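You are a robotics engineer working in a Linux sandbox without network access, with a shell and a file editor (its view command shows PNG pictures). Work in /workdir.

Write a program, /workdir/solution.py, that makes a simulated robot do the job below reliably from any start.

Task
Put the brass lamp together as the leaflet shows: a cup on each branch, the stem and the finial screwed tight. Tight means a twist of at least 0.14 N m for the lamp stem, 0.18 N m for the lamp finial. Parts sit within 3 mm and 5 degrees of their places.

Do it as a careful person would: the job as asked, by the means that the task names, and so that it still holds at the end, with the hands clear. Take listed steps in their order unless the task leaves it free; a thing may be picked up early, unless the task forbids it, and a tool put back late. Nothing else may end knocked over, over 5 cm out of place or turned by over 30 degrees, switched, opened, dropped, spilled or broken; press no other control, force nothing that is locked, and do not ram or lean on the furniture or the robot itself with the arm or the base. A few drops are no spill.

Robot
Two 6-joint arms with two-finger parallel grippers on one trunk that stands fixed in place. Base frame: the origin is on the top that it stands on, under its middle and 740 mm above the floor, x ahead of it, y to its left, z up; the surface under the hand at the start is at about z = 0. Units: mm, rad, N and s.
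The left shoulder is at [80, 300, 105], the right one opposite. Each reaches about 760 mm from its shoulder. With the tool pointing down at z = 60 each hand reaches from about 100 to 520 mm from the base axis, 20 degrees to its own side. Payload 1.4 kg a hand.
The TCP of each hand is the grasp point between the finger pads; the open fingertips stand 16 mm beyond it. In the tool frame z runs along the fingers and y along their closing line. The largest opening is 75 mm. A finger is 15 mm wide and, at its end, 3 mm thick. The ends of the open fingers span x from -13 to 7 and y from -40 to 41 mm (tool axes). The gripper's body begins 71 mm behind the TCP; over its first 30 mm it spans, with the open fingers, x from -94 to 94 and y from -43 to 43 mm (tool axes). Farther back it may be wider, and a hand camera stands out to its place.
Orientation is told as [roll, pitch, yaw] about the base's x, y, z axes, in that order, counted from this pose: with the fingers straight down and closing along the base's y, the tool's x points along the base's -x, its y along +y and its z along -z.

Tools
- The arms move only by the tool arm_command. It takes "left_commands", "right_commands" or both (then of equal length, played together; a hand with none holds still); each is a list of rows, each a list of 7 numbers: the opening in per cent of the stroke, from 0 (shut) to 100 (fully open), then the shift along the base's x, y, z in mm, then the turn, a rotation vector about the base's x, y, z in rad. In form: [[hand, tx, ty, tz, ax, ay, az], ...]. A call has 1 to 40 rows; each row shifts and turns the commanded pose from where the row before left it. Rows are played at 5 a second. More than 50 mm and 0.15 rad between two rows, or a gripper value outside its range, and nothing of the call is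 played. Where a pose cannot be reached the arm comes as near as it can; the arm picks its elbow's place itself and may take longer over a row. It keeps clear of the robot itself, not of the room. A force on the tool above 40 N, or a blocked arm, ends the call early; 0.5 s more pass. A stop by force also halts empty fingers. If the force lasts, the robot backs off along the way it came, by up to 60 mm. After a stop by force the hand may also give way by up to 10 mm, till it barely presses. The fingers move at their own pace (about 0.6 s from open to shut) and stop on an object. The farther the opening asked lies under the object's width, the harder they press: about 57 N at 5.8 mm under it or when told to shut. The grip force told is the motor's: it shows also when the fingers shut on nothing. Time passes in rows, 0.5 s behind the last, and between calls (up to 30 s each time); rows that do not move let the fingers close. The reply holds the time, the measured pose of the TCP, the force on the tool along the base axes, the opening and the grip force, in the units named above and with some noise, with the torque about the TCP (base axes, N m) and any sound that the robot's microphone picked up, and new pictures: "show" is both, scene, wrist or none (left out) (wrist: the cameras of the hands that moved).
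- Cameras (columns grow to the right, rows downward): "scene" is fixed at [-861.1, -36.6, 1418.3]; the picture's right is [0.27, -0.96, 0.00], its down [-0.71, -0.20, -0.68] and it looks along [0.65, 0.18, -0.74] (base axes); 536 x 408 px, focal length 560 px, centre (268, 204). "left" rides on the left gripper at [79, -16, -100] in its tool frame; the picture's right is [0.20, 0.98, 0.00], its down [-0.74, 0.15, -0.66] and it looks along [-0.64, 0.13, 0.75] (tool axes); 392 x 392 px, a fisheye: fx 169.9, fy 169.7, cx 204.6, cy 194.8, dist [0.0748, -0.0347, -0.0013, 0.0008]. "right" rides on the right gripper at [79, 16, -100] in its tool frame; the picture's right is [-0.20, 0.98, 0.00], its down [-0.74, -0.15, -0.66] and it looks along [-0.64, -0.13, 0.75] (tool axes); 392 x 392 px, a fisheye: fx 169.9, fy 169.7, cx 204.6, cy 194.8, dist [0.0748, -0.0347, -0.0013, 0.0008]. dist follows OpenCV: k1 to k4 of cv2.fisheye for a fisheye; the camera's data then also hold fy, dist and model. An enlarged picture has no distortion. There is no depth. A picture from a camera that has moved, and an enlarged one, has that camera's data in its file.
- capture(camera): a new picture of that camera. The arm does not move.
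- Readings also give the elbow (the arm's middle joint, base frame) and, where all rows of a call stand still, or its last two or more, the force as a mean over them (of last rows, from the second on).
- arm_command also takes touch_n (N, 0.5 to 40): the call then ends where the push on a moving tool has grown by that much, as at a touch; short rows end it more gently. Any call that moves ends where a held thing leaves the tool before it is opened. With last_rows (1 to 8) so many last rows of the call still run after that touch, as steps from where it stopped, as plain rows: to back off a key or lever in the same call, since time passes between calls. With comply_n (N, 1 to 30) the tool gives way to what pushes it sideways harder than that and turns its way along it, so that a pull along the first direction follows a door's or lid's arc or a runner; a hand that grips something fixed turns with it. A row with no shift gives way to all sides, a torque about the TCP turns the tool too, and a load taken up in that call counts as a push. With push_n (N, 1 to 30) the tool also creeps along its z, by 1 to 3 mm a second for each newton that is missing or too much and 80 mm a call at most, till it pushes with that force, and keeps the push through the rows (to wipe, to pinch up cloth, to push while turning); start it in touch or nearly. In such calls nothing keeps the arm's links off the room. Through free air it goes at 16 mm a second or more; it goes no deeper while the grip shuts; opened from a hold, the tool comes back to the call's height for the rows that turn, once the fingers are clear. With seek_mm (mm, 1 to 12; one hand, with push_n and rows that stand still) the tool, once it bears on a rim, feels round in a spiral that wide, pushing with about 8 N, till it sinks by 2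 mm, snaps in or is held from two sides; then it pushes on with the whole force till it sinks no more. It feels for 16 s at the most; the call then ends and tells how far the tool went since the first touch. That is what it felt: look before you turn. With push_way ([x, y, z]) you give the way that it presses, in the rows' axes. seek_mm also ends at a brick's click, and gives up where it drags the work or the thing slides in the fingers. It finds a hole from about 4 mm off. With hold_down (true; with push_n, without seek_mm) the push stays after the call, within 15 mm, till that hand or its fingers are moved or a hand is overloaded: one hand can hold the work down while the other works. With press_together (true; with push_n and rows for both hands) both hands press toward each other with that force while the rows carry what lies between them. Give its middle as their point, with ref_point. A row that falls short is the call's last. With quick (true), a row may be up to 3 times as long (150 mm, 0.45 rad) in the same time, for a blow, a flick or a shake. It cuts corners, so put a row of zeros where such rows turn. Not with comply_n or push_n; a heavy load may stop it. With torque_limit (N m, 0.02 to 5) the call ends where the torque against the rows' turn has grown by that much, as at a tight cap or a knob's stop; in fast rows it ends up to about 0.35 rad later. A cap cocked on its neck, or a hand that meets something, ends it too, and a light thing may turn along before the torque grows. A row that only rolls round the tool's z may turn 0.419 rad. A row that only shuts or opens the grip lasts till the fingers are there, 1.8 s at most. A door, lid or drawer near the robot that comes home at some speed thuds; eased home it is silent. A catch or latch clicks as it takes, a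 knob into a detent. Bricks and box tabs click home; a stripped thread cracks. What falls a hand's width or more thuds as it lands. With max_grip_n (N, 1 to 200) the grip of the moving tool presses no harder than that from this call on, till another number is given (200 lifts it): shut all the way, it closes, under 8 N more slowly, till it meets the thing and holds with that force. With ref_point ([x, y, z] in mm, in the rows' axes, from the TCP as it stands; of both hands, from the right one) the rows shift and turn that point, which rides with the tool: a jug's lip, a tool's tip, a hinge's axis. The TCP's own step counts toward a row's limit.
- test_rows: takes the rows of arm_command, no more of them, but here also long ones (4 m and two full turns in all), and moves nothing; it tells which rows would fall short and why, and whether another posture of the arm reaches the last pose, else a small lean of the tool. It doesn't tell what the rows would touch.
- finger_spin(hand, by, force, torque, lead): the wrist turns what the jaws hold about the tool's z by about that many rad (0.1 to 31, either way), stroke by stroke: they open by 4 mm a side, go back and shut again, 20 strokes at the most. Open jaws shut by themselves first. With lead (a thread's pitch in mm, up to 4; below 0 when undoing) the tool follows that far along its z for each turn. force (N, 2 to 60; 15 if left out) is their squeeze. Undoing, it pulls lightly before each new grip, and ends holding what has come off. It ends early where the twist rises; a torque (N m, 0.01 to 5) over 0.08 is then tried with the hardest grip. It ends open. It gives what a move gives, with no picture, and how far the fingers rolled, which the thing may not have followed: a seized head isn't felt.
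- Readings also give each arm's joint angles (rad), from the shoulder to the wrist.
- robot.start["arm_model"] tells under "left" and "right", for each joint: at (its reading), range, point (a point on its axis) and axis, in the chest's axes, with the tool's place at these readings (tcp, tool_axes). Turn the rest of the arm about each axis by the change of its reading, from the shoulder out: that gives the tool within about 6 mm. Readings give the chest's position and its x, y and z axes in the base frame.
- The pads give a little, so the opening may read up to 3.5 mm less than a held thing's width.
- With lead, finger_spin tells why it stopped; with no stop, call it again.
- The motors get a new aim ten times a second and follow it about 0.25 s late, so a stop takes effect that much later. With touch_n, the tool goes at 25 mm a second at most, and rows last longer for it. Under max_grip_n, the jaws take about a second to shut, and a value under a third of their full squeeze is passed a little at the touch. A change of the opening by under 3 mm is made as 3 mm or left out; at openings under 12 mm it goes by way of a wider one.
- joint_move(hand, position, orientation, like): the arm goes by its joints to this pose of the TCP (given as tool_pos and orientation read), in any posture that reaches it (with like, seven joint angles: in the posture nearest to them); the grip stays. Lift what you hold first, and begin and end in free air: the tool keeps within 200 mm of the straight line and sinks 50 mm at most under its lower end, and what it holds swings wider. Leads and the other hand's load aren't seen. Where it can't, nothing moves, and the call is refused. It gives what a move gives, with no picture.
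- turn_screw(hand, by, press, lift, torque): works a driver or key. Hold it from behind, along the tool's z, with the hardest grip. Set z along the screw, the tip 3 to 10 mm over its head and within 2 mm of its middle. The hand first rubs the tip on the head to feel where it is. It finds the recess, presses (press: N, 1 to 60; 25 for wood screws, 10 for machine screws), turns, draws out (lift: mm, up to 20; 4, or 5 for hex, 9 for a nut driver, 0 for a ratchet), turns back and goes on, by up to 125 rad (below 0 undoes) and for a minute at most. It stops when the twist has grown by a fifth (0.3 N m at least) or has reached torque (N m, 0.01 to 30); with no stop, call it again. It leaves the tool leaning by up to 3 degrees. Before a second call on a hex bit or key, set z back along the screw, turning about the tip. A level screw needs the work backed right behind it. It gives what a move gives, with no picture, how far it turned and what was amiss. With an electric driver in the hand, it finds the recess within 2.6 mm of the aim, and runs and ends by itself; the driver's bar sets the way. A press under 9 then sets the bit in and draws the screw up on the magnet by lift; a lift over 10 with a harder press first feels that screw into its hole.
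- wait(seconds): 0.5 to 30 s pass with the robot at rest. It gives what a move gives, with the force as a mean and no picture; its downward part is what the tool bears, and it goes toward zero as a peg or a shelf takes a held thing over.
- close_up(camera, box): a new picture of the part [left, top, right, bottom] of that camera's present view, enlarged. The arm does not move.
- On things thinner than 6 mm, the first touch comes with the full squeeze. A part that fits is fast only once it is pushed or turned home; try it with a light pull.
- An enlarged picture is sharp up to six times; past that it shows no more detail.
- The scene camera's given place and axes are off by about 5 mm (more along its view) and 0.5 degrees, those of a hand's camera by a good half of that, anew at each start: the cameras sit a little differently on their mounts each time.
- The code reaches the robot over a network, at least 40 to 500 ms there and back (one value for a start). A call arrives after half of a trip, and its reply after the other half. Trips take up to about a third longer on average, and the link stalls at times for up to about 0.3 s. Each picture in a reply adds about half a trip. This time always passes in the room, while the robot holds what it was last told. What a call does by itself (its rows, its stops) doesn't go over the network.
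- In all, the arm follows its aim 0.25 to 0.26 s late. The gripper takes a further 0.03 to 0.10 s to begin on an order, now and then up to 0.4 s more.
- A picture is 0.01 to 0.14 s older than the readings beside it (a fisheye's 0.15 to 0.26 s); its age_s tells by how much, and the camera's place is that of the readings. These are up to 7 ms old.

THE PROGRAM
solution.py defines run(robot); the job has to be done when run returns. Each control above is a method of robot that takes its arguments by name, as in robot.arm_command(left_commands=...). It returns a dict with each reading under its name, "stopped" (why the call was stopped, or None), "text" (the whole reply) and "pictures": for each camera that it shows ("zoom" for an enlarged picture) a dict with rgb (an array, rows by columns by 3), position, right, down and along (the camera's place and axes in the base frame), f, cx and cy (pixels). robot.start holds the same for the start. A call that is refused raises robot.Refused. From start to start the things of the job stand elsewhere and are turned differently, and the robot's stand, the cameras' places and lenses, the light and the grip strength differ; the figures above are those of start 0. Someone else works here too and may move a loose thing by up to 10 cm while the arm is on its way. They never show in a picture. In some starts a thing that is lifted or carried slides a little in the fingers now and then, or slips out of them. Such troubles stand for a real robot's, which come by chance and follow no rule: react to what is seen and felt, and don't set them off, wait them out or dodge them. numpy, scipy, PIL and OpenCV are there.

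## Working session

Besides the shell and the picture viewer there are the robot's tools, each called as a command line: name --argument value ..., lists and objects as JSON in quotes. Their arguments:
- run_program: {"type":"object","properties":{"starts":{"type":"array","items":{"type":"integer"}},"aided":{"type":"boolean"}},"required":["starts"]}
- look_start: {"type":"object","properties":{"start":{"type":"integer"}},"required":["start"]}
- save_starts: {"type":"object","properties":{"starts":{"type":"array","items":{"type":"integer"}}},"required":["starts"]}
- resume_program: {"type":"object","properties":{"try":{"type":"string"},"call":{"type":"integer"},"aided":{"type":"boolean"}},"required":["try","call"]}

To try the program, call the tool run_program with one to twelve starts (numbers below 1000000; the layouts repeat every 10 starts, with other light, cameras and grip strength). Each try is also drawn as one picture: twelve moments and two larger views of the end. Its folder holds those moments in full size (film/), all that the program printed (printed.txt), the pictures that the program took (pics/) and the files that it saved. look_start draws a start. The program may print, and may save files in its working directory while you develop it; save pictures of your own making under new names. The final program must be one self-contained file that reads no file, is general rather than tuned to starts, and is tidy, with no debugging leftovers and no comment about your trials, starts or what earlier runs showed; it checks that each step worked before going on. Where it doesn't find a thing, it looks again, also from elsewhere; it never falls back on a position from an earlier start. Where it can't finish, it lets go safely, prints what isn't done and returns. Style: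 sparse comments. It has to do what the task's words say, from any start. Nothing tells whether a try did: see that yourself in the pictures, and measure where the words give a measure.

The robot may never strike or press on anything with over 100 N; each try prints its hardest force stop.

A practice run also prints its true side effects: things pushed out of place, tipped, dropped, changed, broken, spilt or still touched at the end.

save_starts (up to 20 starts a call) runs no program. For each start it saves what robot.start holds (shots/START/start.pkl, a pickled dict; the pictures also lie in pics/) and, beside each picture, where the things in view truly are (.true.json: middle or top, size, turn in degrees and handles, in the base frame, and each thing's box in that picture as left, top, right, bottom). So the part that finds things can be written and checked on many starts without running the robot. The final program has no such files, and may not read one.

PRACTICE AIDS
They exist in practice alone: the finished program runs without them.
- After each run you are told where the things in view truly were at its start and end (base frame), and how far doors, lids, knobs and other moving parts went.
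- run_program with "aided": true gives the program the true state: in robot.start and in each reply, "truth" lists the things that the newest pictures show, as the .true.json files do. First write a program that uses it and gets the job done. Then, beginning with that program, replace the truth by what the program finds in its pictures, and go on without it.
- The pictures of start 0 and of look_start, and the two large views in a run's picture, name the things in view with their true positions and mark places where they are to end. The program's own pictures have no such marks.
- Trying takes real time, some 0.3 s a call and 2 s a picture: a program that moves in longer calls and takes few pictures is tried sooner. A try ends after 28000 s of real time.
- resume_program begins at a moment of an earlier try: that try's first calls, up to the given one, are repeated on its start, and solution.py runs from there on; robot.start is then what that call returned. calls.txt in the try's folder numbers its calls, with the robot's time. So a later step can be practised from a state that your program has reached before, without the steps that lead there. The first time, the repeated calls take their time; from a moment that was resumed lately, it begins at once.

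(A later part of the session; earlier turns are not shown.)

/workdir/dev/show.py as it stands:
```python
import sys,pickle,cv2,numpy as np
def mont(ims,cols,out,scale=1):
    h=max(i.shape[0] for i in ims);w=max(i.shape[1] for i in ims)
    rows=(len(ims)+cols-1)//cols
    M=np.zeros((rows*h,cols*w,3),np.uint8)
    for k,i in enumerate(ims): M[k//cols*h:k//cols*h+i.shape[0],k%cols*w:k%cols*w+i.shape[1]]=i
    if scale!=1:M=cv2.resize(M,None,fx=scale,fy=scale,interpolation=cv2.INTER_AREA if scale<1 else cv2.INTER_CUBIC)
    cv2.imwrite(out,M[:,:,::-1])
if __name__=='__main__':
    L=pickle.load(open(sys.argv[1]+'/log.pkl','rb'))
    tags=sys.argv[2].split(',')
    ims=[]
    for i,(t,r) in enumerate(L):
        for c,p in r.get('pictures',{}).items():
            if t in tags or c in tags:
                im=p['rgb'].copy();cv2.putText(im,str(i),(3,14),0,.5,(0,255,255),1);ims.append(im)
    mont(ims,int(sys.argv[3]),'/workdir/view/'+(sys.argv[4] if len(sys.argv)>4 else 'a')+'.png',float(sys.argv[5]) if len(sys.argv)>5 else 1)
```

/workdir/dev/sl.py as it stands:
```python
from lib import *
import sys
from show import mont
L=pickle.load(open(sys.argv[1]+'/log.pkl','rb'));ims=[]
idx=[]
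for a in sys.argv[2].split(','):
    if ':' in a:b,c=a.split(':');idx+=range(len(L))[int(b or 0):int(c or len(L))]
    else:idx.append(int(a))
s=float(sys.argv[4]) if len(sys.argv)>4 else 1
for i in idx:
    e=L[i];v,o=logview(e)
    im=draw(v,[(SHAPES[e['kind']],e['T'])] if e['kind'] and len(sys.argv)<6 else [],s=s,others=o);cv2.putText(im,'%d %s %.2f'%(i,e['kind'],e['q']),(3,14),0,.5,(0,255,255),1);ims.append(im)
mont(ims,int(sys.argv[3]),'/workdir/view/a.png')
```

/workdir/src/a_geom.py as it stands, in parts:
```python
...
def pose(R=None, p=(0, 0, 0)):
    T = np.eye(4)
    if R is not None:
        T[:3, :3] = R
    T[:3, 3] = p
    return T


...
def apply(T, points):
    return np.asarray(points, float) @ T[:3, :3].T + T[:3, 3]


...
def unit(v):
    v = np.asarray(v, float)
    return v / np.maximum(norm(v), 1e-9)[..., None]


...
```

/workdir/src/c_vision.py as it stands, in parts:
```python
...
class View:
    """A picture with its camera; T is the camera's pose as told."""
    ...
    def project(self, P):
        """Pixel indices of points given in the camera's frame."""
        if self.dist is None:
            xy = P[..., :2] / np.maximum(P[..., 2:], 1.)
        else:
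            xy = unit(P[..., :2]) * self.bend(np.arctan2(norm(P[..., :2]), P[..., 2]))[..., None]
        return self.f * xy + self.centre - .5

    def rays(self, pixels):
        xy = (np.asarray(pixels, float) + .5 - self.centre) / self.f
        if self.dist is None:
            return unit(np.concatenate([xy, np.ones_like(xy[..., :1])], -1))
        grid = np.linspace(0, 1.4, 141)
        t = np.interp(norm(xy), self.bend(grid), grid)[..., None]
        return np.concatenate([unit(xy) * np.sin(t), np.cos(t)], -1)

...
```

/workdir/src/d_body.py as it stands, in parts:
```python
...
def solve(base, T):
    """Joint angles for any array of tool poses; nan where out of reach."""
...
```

run_program --starts '[8,1]' --aided true

```text
start 8: the program ran to its end; ended at 137 s after 97 calls; force stops 0; side effects: none; picture: runs/008_start8/film.png
truly, at the start (base frame, mm): lamp foot middle [344.0, 216.0, 60.0], turned 137.0 degrees; lamp branch middle [652.0, 345.0, 21.0], turned 66.0 degrees; oil cup middle [192.0, 261.0, 16.0], turned -113.0 degrees; lamp branch middle [373.0, 353.0, 21.0], turned 132.0 degrees; oil cup middle [-34.0, 148.0, 16.0], turned -26.0 degrees; lamp branch middle [449.0, 302.0, 21.0], turned 39.0 degrees; oil cup middle [140.0, -12.0, 16.0], turned 55.0 degrees; lamp branch middle [615.0, 607.0, 21.0], turned -64.0 degrees; oil cup middle [162.0, 131.0, 16.0], turned 170.0 degrees; lamp branch middle [180.0, 377.0, 21.0], turned 114.0 degrees; oil cup middle [197.0, -104.0, 16.0], turned -78.0 degrees; drip dish middle [518.0, 270.0, 5.0], turned 71.0 degrees; ball spacer middle [281.0, 307.0, 11.0], turned -102.0 degrees; oil bowl middle [276.0, 57.0, 11.0], turned 51.0 degrees; lamp stem middle [386.0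, 38.0, 14.0], turned -122.0 degrees; lamp finial middle [274.0, 435.0, 13.0], turned -2.0 degrees
truly, at the end (base frame, mm): lamp foot middle [344.0, 216.0, 60.0], turned 137.0 degrees; lamp branch middle [652.0, 345.0, 21.0], turned 66.0 degrees; oil cup middle [192.0, 261.0, 16.0], turned -113.0 degrees; lamp branch middle [293.0, 265.0, 112.0], turned 137.0 degrees; oil cup middle [-34.0, 148.0, 16.0], turned -26.0 degrees; lamp branch middle [414.0, 208.0, 112.0], turned -7.0 degrees; oil cup middle [140.0, -12.0, 16.0], turned 55.0 degrees; lamp branch middle [615.0, 607.0, 21.0], turned -64.0 degrees; oil cup middle [162.0, 131.0, 16.0], turned 170.0 degrees; lamp branch middle [180.0, 377.0, 21.0], turned 114.0 degrees; oil cup middle [197.0, -104.0, 16.0], turned -78.0 degrees; drip dish middle [518.0, 270.0, 5.0], turned 71.0 degrees; ball spacer middle [281.0, 307.0, 11.0], turned -102.0 degrees; oil bowl middle [276.0, 57.0, 11.0], turned 51.0 degrees; lamp stem middle [386.0, 38.0, 14.0], turned -122.0 degrees; lamp finial middle [274.0, 435.0, 13.0], turned -2.0 degrees
ch q0.70 n305 s1.7  [ 0.   0.  -0.7] [ 0.1 -0.1 -0.1]
None 5.3 49.7 [0.7  0.39 0.99]
 [39] left sees branch q0.71 n82 s0.4  [ 0.3 -0.3  0.1] [ 0.7 -0.3  0.3]
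in hand [ 1.17  0.03 -0.13  0.78 -0.4   0.07]
 [40] left sees branch q0.70 n96 s0.3  [ 0.3 -0.  -0.2] [-0.2 -0.  -0.1]
in hand [ 1.42 -0.02 -0.31  0.56 -0.42 -0.04] 5.3 [ 0.2 -0.2 -0.7]
 [41] left sees branch q0.71 n96 s0.4  [ 0.2  0.1 -0.1] [ 0.2  0.  -0.1]
 [42] left sees foot q0.71 n841 s2.2  [-0.6  0.9 -0. ] [0.1 0.1 0.2]
settle 0.47456044722876045
 [43] left sees branch q0.66 n96 s0.7  [-0.2  0.   0.1] [-0.  -0.  -0.1]
 [44] left sees foot q0.66 n480 s2.3  [ 0.2 -0.4  0.1] [0.1 0.1 0.2]
 [45] left sees branch q0.54 n62 s1.3  [-0.  -0.2  0.1] [-0.1 -0.  -0.1]
 [46] left sees foot q0.63 n205 s1.0  [ 0.2 -0.   0.1] [0.  0.  0.1]
 [47] scene sees branch q0.69 n283 s3.0  [-1.1 -2.9 -0.5] [-0.1  0.2  0. ]
 [48] scene sees foot q0.70 n661 s0.4  [-0.1  0.1 -0.1] [ 0.  0. -0.]
rel [-1.83 -0.52 26.9  -0.16  0.21 -0.2 ]
settle 0.42634186922702993
 [49] left sees branch q0.63 n97 s0.4  [ 0.   0.  -0.1] [-0.1 -0.  -0. ]
 [50] left sees foot q0.67 n478 s2.8  [-0.1  0.5  0. ] [-0.2 -0.   0. ]
 [51] left sees branch q0.53 n63 s0.9  [-0.1 -0.1  0.1] [ 0.  0. -0.]
 [52] left sees foot q0.62 n205 s2.2  [0.2 0.4 0.4] [-0.1 -0.  -0.1]
 [53] scene sees branch q0.72 n284 s1.7  [-0.1 -2.2 -1.4] [-0.1  0.2  0.1]
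 [54] scene sees foot q0.69 n654 s0.5  [-0.1  0.1 -0.1] [ 0.   0.1 -0. ]
rel [-0.14  0.38 22.54  0.21 -0.1  -0.19]
settle 0.34788878526049877
rel [ 0.11 -0.19 21.99  0.18 -0.01 -0.17]
18 None [ 0.25 -0.26 17.88  0.18 -0.01 -0.16] [ 1.86 -0.58  0.78] [-0.02  0.04  0.02] []
14 None [ 0.72  0.08 14.44  0.18 -0.12 -0.05] [ 1.34 -0.34  0.65] [-0.01  0.02 -0.02] []
8 None [ 0.14  0.13  9.03  0.18 -0.12 -0.05] [ 0.3  -0.07  0.12] [-0.03  0.02 -0.01] []
2 None [ 0.08  0.13  1.99  0.19 -0.24 -0.05] [ 2.54 -0.82  0.49] [-0.02  0.03 -0.03] []
-2 None [ 0.13  0.23  0.07  0.18 -0.29 -0.1 ] [ 2.31 -1.16  4.15] [ 0.05  0.12 -0.02] []
 [55] left sees branch q0.68 n59 s0.9  [-0.1  0.  -0.2] [ 0.   0.5 -1.6]
 [56] left sees foot q0.64 n787 s1.6  [ 0.5 -0.2  0.3] [-0.   0.   0.1]
None 30.4
 [57] left sees branch q0.57 n286 s1.6  [0.7 1.3 0.7] [0.1 1.2 1.9]
 [58] left sees foot q0.66 n818 s1.4  [ 0.2 -0.2  0.7] [0.  0.  0.1]
 [59] scene sees branch q0.73 n301 s2.0  [-1.2 -5.  -1.8] [-0.8 -0.   0.1]
 [60] scene sees foot q0.68 n944 s1.0  [ 0.6 -0.9  0.7] [ 0.   0.  -0.1]
final [-0.15  0.1   0.6  -0.46  1.39  0.17] 119.05098795890808

start 1: the program crashed; ended at 84 s after 58 calls; force stops 0; side effects: none; picture: runs/008_start1/film.png
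truly, at the start (base frame, mm): lamp foot middle [394.0, 198.0, 60.0], turned 35.0 degrees; lamp branch middle [422.0, 603.0, 21.0], turned 58.0 degrees; oil cup middle [-80.0, 120.0, 16.0], turned -152.0 degrees; lamp branch middle [532.0, 228.0, 21.0], turned 132.0 degrees; oil cup middle [207.0, 312.0, 16.0], turned 102.0 degrees; lamp branch middle [293.0, 430.0, 21.0], turned -180.0 degrees; oil cup middle [84.0, -128.0, 16.0], turned 40.0 degrees; lamp branch middle [497.0, 686.0, 21.0], turned -22.0 degrees; oil cup middle [223.0, 172.0, 16.0], turned 141.0 degrees; lamp branch middle [690.0, 283.0, 21.0], turned -50.0 degrees; drip dish middle [146.0, 224.0, 5.0], turned -121.0 degrees; ball spacer middle [351.0, 328.0, 11.0], turned -4.0 degrees; oil bowl middle [255.0, -11.0, 11.0], turned -112.0 degrees; lamp stem middle [431.0, 76.0, 14.0], turned 42.0 degrees; lamp finial middle [674.0, 535.0, 13.0], turned -148.0 degrees; furniture polish can middle [205.0, -403.0, 98.0], turned -135.0 degrees
truly, at the end (base frame, mm): lamp foot middle [394.0, 198.0, 60.0], turned 35.0 degrees; lamp branch middle [422.0, 603.0, 21.0], turned 58.0 degrees; oil cup middle [-80.0, 120.0, 16.0], turned -152.0 degrees; lamp branch middle [532.0, 228.0, 21.0], turned 132.0 degrees; oil cup middle [207.0, 312.0, 16.0], turned 102.0 degrees; lamp branch middle [324.0, 198.0, 112.0], turned 179.0 degrees; oil cup middle [84.0, -128.0, 16.0], turned 40.0 degrees; lamp branch middle [497.0, 686.0, 21.0], turned -22.0 degrees; oil cup middle [223.0, 172.0, 16.0], turned 141.0 degrees; lamp branch middle [690.0, 283.0, 21.0], turned -50.0 degrees; oil cup middle [76.0, 159.0, 16.0], turned 65.0 degrees; drip dish middle [146.0, 224.0, 5.0], turned -121.0 degrees; ball spacer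 middle [351.0, 328.0, 11.0], turned -4.0 degrees; oil bowl middle [255.0, -11.0, 11.0], turned -112.0 degrees; lamp stem middle [431.0, 76.0, 14.0], turned 42.0 degrees; lamp finial middle [674.0, 535.0, 13.0], turned -148.0 degrees
 q0.69 n253 s0.3  [-0.   0.1  0. ] [ 0.  0. -0.]
 [19] left sees foot q0.66 n702 s4.2  [-1.3 -0.4 -0.3] [-0.  -0.1 -0.2]
 [20] left sees branch q0.71 n99 s0.8  [0.1 0.1 0.1] [ 0.  -0.1  0.1]
 [21] left sees foot q0.68 n306 s2.1  [-0.3 -0.2  0.2] [ 0.1 -0.1 -0.1]
 [22] scene sees branch q0.72 n295 s1.7  [ 0.2  7.2 -6.5] [0.  0.  0.1]
 [23] scene sees foot q0.69 n812 s0.8  [-0.7 -1.3 -1.6] [ 0.  0. -0.]
rel [-0.07 -1.28 26.6  -0.06 -0.15  0.21]
settle 0.42242393276459816
 [24] left sees branch q0.68 n253 s0.6  [-0.1 -0.  -0.2] [ 0.   0.1 -0. ]
 [25] left sees foot q0.68 n684 s1.5  [-0.2 -0.3  0. ] [-0.  -0.1 -0. ]
 [26] left sees branch q0.71 n98 s0.6  [-0.1  0.  -0.1] [-0. -0.  0.]
 [27] left sees foot q0.69 n285 s1.4  [-0.3 -0.   0.1] [ 0.  -0.1 -0. ]
 [28] scene sees branch q0.73 n295 s1.4  [-0.1  5.2 -4.5] [0. 0. 0.]
 [29] scene sees foot q0.70 n814 s0.6  [-0.3 -0.4 -0.6] [ 0.1  0.  -0. ]
rel [ 0.37 -0.04 22.76 -0.11 -0.18 -0.21]
settle 0.7871586453574484
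rel [ 0.77  0.13 22.09  0.14  0.02  0.21]
18 None [-0.81  0.82 18.45 -0.08  0.13 -0.17] [0.62 0.03 0.25] [ 0.01  0.03 -0.03] []
14 None [-0.37 -0.21 14.13 -0.24  0.13 -0.06] [ 1.96 -0.73  0.42] [ 0.   -0.02  0.  ] []
8 None [-0.23 -0.4   8.   -0.19  0.12 -0.08] [ 2.25 -0.74  0.25] [ 0.02  0.04 -0.02] []
2 None [-0.69 -0.34  2.59 -0.19  0.23 -0.08] [ 1.39 -0.66  0.43] [ 0.01  0.02 -0.01] []
-2 None [-0.41 -0.21 -0.42 -0.13  0.29 -0.05] [ 2.05 -0.73  4.02] [0.02 0.03 0.01] []
 [30] left sees branch q0.70 n225 s0.2  [-0.2  0.  -0.1] [-0.1  0.  -0.1]
 [31] left sees foot q0.68 n654 s0.8  [ 0.1  0.3 -0. ] [-0.  0.  0.]
None 30.2
 [32] left sees branch q0.70 n255 s1.1  [-0.4 -0.2 -0.9] [0.4 1.2 0.1]
 [33] left sees foot q0.66 n827 s2.6  [0.4 0.9 0.1] [0.  0.1 0.1]
 [34] scene sees branch q0.75 n302 s2.2  [ 0.6  3.8 -2.2] [-0.1  0.1 -0. ]
 [35] scene sees foot q0.70 n1018 s1.1  [0.7 0.9 1. ] [-0.  0. -0.]
final [-0.58  0.21  0.14  0.22  1.66 -0.02] 69.18178582191467
Traceback (most recent call last):
  File "solution.py", line 8, in run
    try:job(robot)
        ~~~^^^^^^^
  File "solution.py", line 30, in job
    _,k,ph,fl,G=max(best,key=lambda e:e[0]);print('branch',b.middle,'socket',k,ph/DEG,fl,len(best))
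                ~~~^^^^^^^^^^^^^^^^^^^^^^^^
ValueError: max() iterable argument is empty
```

```bash
cd /workdir/dev; head -48 ../runs/008_start8/printed.txt; python sl.py ../runs/008_start8 12,14,16,18,22,23,24,39,43,45,47,55 4 1.1
```

```text
 [0] scene sees foot q0.68 n975 s1.3  [ 2.9  7.8 -7.3] [ 0.1  0.1 -0.3]
 [1] left sees foot q0.65 n924 s1.9  [-9.5 10.  18.8] [1.7 5.  1.1]
 [2] left sees foot q0.63 n942 s2.7  [-1.9  6.9  1.7] [-0.  -0.   0.3]
 [3] left sees foot q0.63 n948 s1.6  [ 4.6 -6.5 -2.2] [-1.3 -0.3 -0.2]
 [4] left sees foot q0.71 n936 s5.3  [ 5.2  3.1 -5.9] [ 1.1 -1.6 -0. ]
 [5] left sees foot q0.71 n881 s4.2  [-0.7 -2.5  0.7] [-0.8  0.7 -0.5]
 [6] left sees foot q0.65 n748 s1.9  [-0.8  1.  -0.1] [0.1 0.4 0.1]
 [7] left sees foot q0.62 n929 s1.8  [-1.4  0.1  1.2] [-0.   0.1  0. ]
 [8] left sees foot q0.66 n867 s2.9  [-0.8  1.4  1.5] [0.2 0.1 0.2]
 [9] left sees foot q0.66 n959 s2.1  [ 0.1  2.  -0.4] [ 0.2 -0.1  0. ]
 [10] left sees foot q0.61 n941 s1.8  [-0.4 -1.3  1.3] [-0.1  0.1  0.1]
errors [ 0.25 -0.04 -0.28  4.86 -0.97 -1.77  0.    0.29 -0.04  0.08  0.36 -0.   -0.01  0.01  0.03  0.07  0.02 -0.01] [13.75 -0.29 -3.19  0.03 -0.65  0.25] [-0.6  -3.94 -1.27  0.18 -0.23 -0.09] 31.84437656402588
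branch [373. 353.  21.] socket 0 10.0 -1 21
 [11] left sees branch q0.76 n281 s1.7  [ 4.3  1.4 -0.9] [-0.2  0.   1. ]
 [12] left sees branch q0.68 n282 s3.2  [-0.2  0.9 -0.9] [ 0.3 -0.1 -0.7]
settle 0.5267563261351427
 [13] left sees branch q0.64 n282 s2.2  [-0.6  0.3 -0.4] [ 0.1 -0.  -0.2]
None 5.3 50.2 [-0.57 -0.12  0.29]
 [14] left sees branch q0.65 n258 s0.3  [-0.4  0.1 -0.1] [ 0.1 -0.1 -0.2]
in hand [-0.76  0.46 -0.47  0.09 -0.07 -0.3 ]
 [15] left sees branch q0.71 n259 s0.3  [-0.1  0.1  0. ] [ 0.2  0.1 -0. ]
in hand [-0.84  0.58 -0.44  0.31  0.01 -0.31] 5.3 [ 0.2  1.2 -1.5]
 [16] left sees branch q0.70 n259 s0.4  [ 0.1 -0.1 -0.1] [-0.3 -0.  -0.1]
 [17] left sees foot q0.67 n724 s2.4  [ 1.7  0.9 -0.3] [ 0.1 -0.2  0.3]
settle 0.2794951161554657
 [18] left sees branch q0.69 n259 s0.2  [ 0. -0. -0.] [ 0.  -0.1 -0. ]
 [19] left sees foot q0.69 n701 s3.9  [ 0.7 -0.8  0.7] [0.  0.1 0.3]
 [20] left sees branch q0.64 n107 s0.6  [0.2 0.1 0.1] [ 0. -0. -0.]
 [21] left sees foot q0.66 n299 s2.5  [ 0.4 -0.   0.5] [0.  0.1 0.3]
 [22] scene sees branch q0.72 n318 s1.8  [-2.1  3.6 -2.2] [ 0.1 -0.2  0. ]
 [23] scene sees foot q0.69 n673 s1.3  [ 0.5 -0.8  0.5] [0.1 0.1 0. ]
rel [-0.2   0.48 26.21 -0.05 -0.03 -0.44]
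settle 0.34356348575421614
 [24] left sees branch q0.69 n257 s0.5  [-0.1 -0.  -0.2] [-0.1  0.   0. ]
 [25] left sees foot q0.68 n692 s0.8  [0.3 0.1 0.3] [ 0.  -0.   0.1]
 [26] left sees branch q0.63 n106 s0.5  [ 0.1 -0.   0.1] [-0.  0. -0.]
 [27] left sees foot q0.66 n277 s1.5  [0.1 0.1 0.2] [-0.1  0.   0.2]
 [28] scene sees branch q0.73 n317 s2.5  [-2.1  3.6 -2.2] [ 0.1 -0.1  0. ]
 [29] scene sees foot q0.69 n666 s0.9  [-0.2  0.2 -0.1] [ 0.   0.1 -0. ]
rel [ 0.23 -0.36 22.74  0.   -0.09 -0.1 ]
settle 0.3437522440568289
rel [-0.22 -0.24 21.82 -0.05  0.02 -0.12]
18 None [ 0.26  0.63 18.17  0.06 -0.16 -0.14] [ 1.73 -0.19  0.52] [-0.02  0.   -0.03] []
14 None [-0.09  0.28 14.41  0.06  0.   -0.01] [ 2.12 -0.27 -0.03] [-0.01  0.03  0.01] []
8 None [-0.06  0.38  9.2   0.06 -0.   -0.01] [-0.85 -0.07 -0.41] [-0.02 -0.02  0.03] []
2 None [-0.02  0.55  1.97  0.01 -0.01 -0.11] [ 2.48 -0.52  0.72] [-0.01 -0.02 -0.01] []
-2 None [-0.03 -0.02 -0.24  0.07  0.04  0.12] [ 0.98 -0.62  2.88] [ 0.02  0.   -0.03] []
 [30] left sees branch q0.69 n232 s0.5  [-0.3 -0.2 -0.5] [-0.1  0.1  0. ]
```

View /workdir/view/a.png

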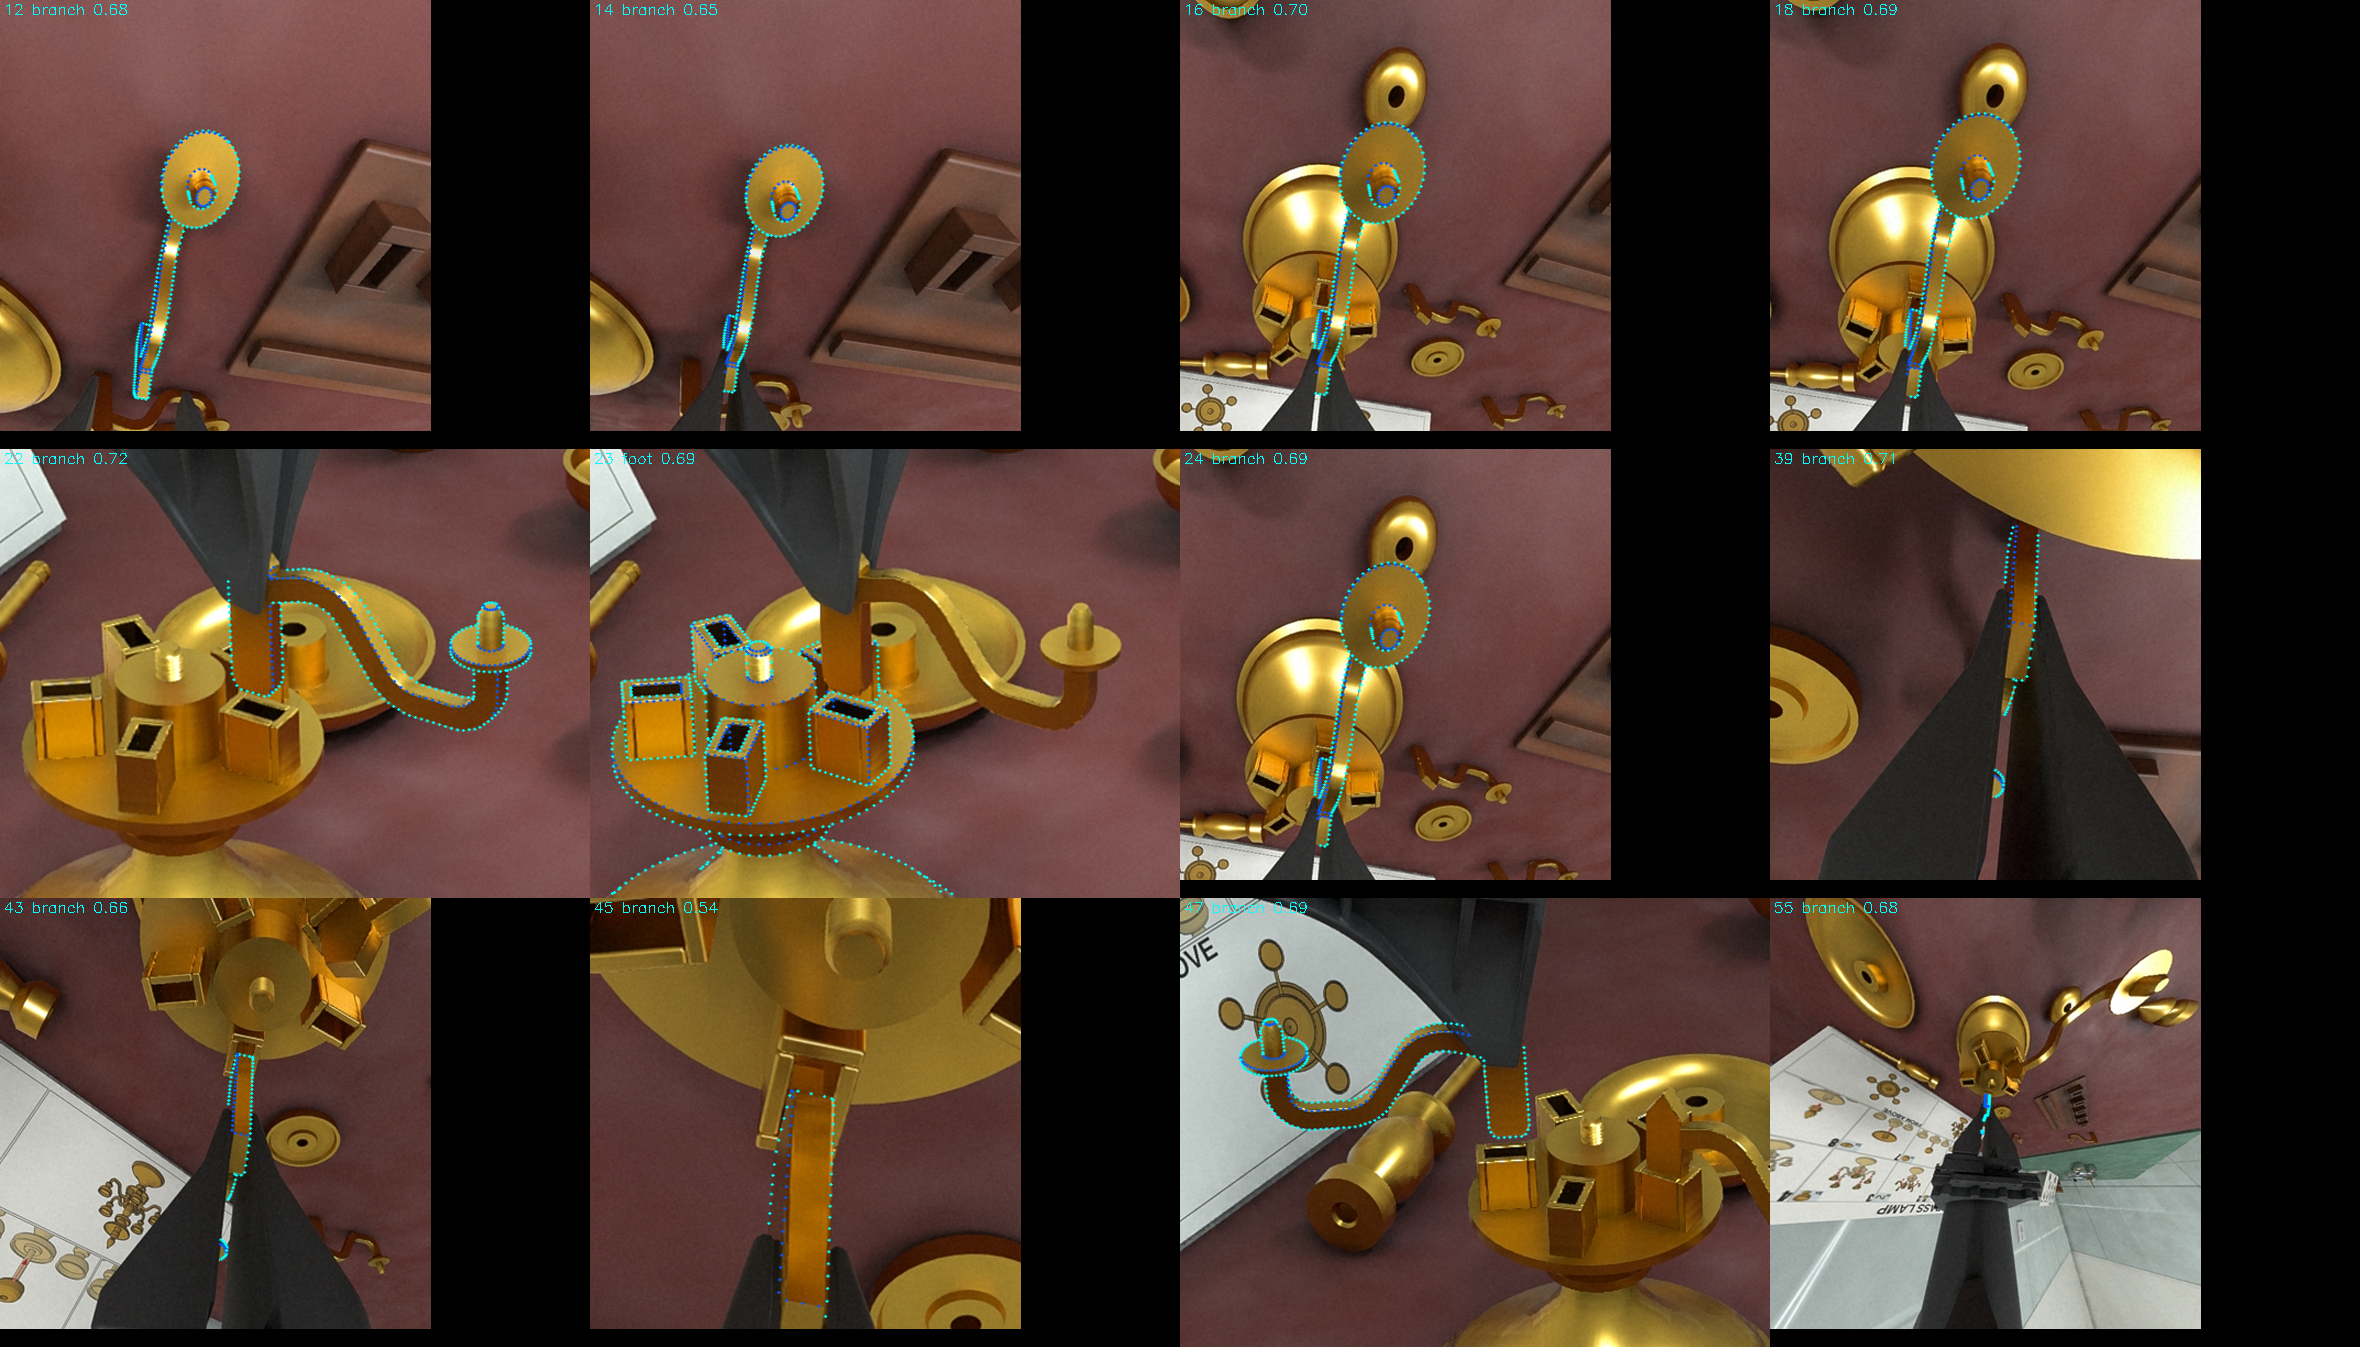

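```bash
cd /workdir
cd dev; cat > t.py <<'EOF'
import cv2,numpy as np
from show import mont
mont([cv2.imread(f'../shots/{s}/pics/000_scene.png')[:,:,::-1] for s in (1,11,8,18,6,16,4,14,9)],3,'../view/a.png')
EOF
python t.py
```

```text
(no output)
```

View /workdir/view/a.png

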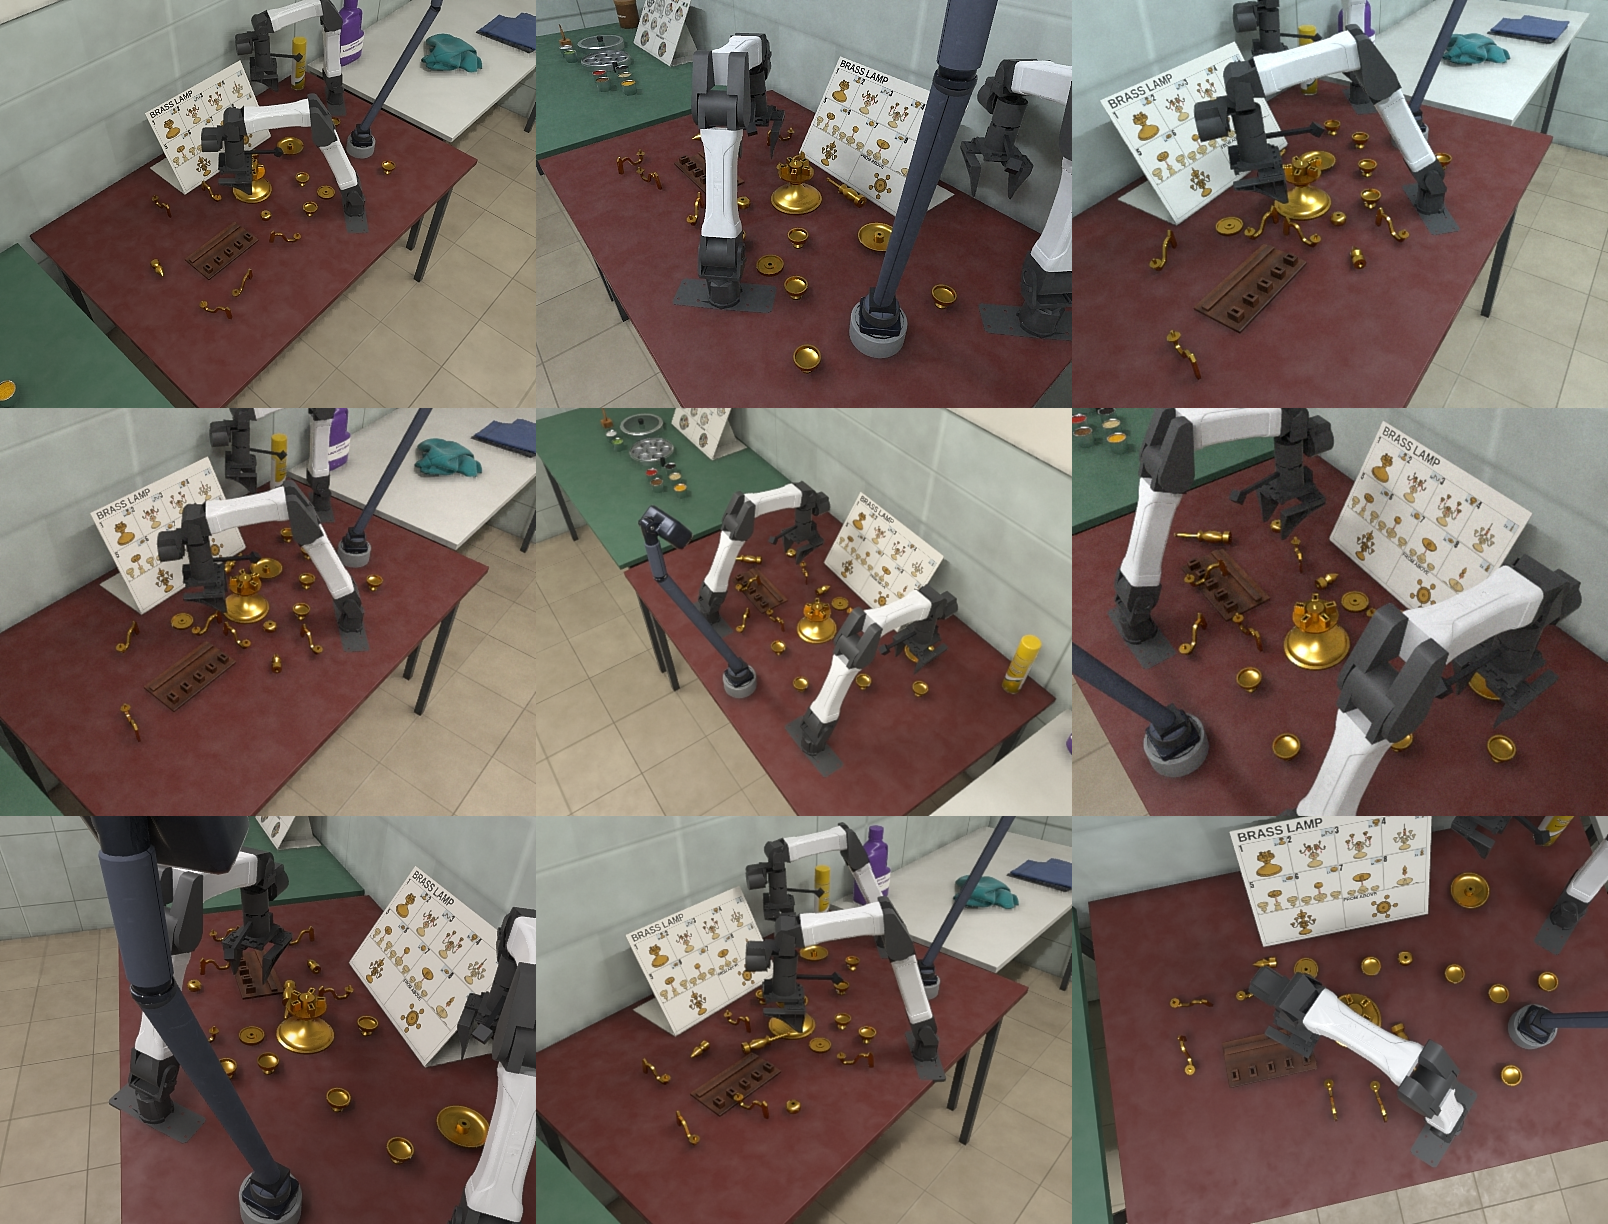

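```bash
cd /workdir/dev; cat > t.py <<'EOF'
from lib import *
from scipy.optimize import least_squares
from show import mont
V={s:View(pickle.load(open(f'../shots/{s}/start.pkl','rb'))['pictures']['scene']) for s in range(20)}
obs={1:dict(TL=(143,97),TR=(246,61),BL=(183,194)),11:dict(TL=(305,57),BL=(264,148),BR=(385,218)),6:dict(TL=(325,84),TR=(408,149),BL=(287,147)),16:dict(TL=(309,13),TR=(460,104),BL=(257,138)),
4:dict(TL=(414,50),BL=(349,148),BR=(425,250)),14:dict(TL=(90,118),BL=(156,224)),9:dict(TL=(158,11),BL=(190,131),BR=(357,98)),8:dict(TL=(28,99),TR=(164,42),BL=(101,224)),18:dict(TL=(91,103),TR=(208,49),BL=(141,207))}
lay=[1,6,4,9,8]
def corners(x,l):
    W,a,h,z=x[:4];p=x[4+3*lay.index(l):][:3];T=pose(rz(p[2]),(p[0],p[1],0))
    return T,dict(TL=apply(T,[a,W/2,h]),TR=apply(T,[a,-W/2,h]),BL=apply(T,[0,W/2,z]),BR=apply(T,[0,-W/2,z]))
def res(x):return np.concatenate([V[s].project(apply(inv(V[s].T),corners(x,s%10)[1][k]))-u for s,o in obs.items() for k,u in o.items()]+[[x[3]-3]])
r=least_squares(res,[400,130,260,3]+[450,0,-.7]*5);print(r.x[:4],r.x[4:].reshape(-1,3)*[1,1,57.3],np.std(r.fun))
ims=[]
for s in (11,9,16,8):
    T,_=corners(r.x,s%10);a,h=r.x[1:3];Y,S=np.meshgrid(np.arange(230,-230,-1.),np.arange(330,-30,-1.));d=unit([a,0,h])
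    P=apply(inv(V[s].T)@T,S[...,None]*d+Y[...,None]*EY);ims.append(cv2.remap(V[s].rgb,V[s].project(P).astype(np.float32),None,cv2.INTER_CUBIC))
mont(ims,4,'../view/a.png',.9)
# pole
def tri(os):
    A=np.zeros((3,3));b=np.zeros(3)
    for s,u in os:
        d=V[s].T[:3,:3]@V[s].rays(u);M=np.eye(3)-np.outer(d,d);A+=M;b+=M@V[s].T[:3,3]
    return np.linalg.solve(A,b)
print('collar',tri([(1,(434,8)),(11,(421,73)),(6,(119,140)),(4,(153,177))]),tri([(6,(119,140)),(4,(153,177))]),tri([(1,(434,8)),(11,(421,73))]))
print('pole foot',tri([(1,(365,132)),(11,(346,305))]),tri([(6,(200,258)),(16,(98,318))]))
for s,us in {1:[(30,236),(319,61),(477,161)],8:[(480,137)],18:[(489,161)],6:[(89,165),(521,290)],14:[(492,176)],9:[(13,88),(53,400)]}.items():
    for u in us:
        d=V[s].T[:3,:3]@V[s].rays(u);p=V[s].T[:3,3]-d*V[s].T[2,3]/d[2];print(s,p,apply(inv(corners(r.x,s%10)[0]),p))
EOF
python t.py
```

```text
[419.11 149.9  266.81   4.57] [[462.76  59.87 -43.96]
 [534.97  81.03  -1.09]
 [582.29  33.14 -40.51]
 [496.01  30.9  -46.59]
 [478.5   88.41 -46.78]] 4.2759066684685685
collar [-153.07   19.21  558.12] [-146.2    27.6   564.95] [-160.9     4.71  543.97]
pole foot [-13.18   7.17  76.21] [ -4.2  -11.96 103.43]
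1 [1072.94  405.35    0.  ] [199.41 672.25   0.  ]
1 [  90.   -550.13    0.  ] [ 155.11 -697.84    0.  ]
1 [-412.48   96.55    0.  ] [-655.48 -581.15    0.  ]
8 [-408.25   84.58    0.  ] [-604.49 -648.79    0.  ]
18 [-398.39   94.72    0.  ] [-605.13 -634.66    0.  ]
6 [-80.93 696.39   0.  ] [-627.52  603.5     0.  ]
6 [ 762.51 -594.07    0.  ] [ 240.38 -670.64    0.  ]
14 [-318.45   51.36    0.  ] [-696.68 -571.22    0.  ]
9 [1091.19  327.18    0.  ] [193.79 635.97   0.  ]
9 [550.61 867.36   0.  ] [-570.13  614.49    0.  ]
```

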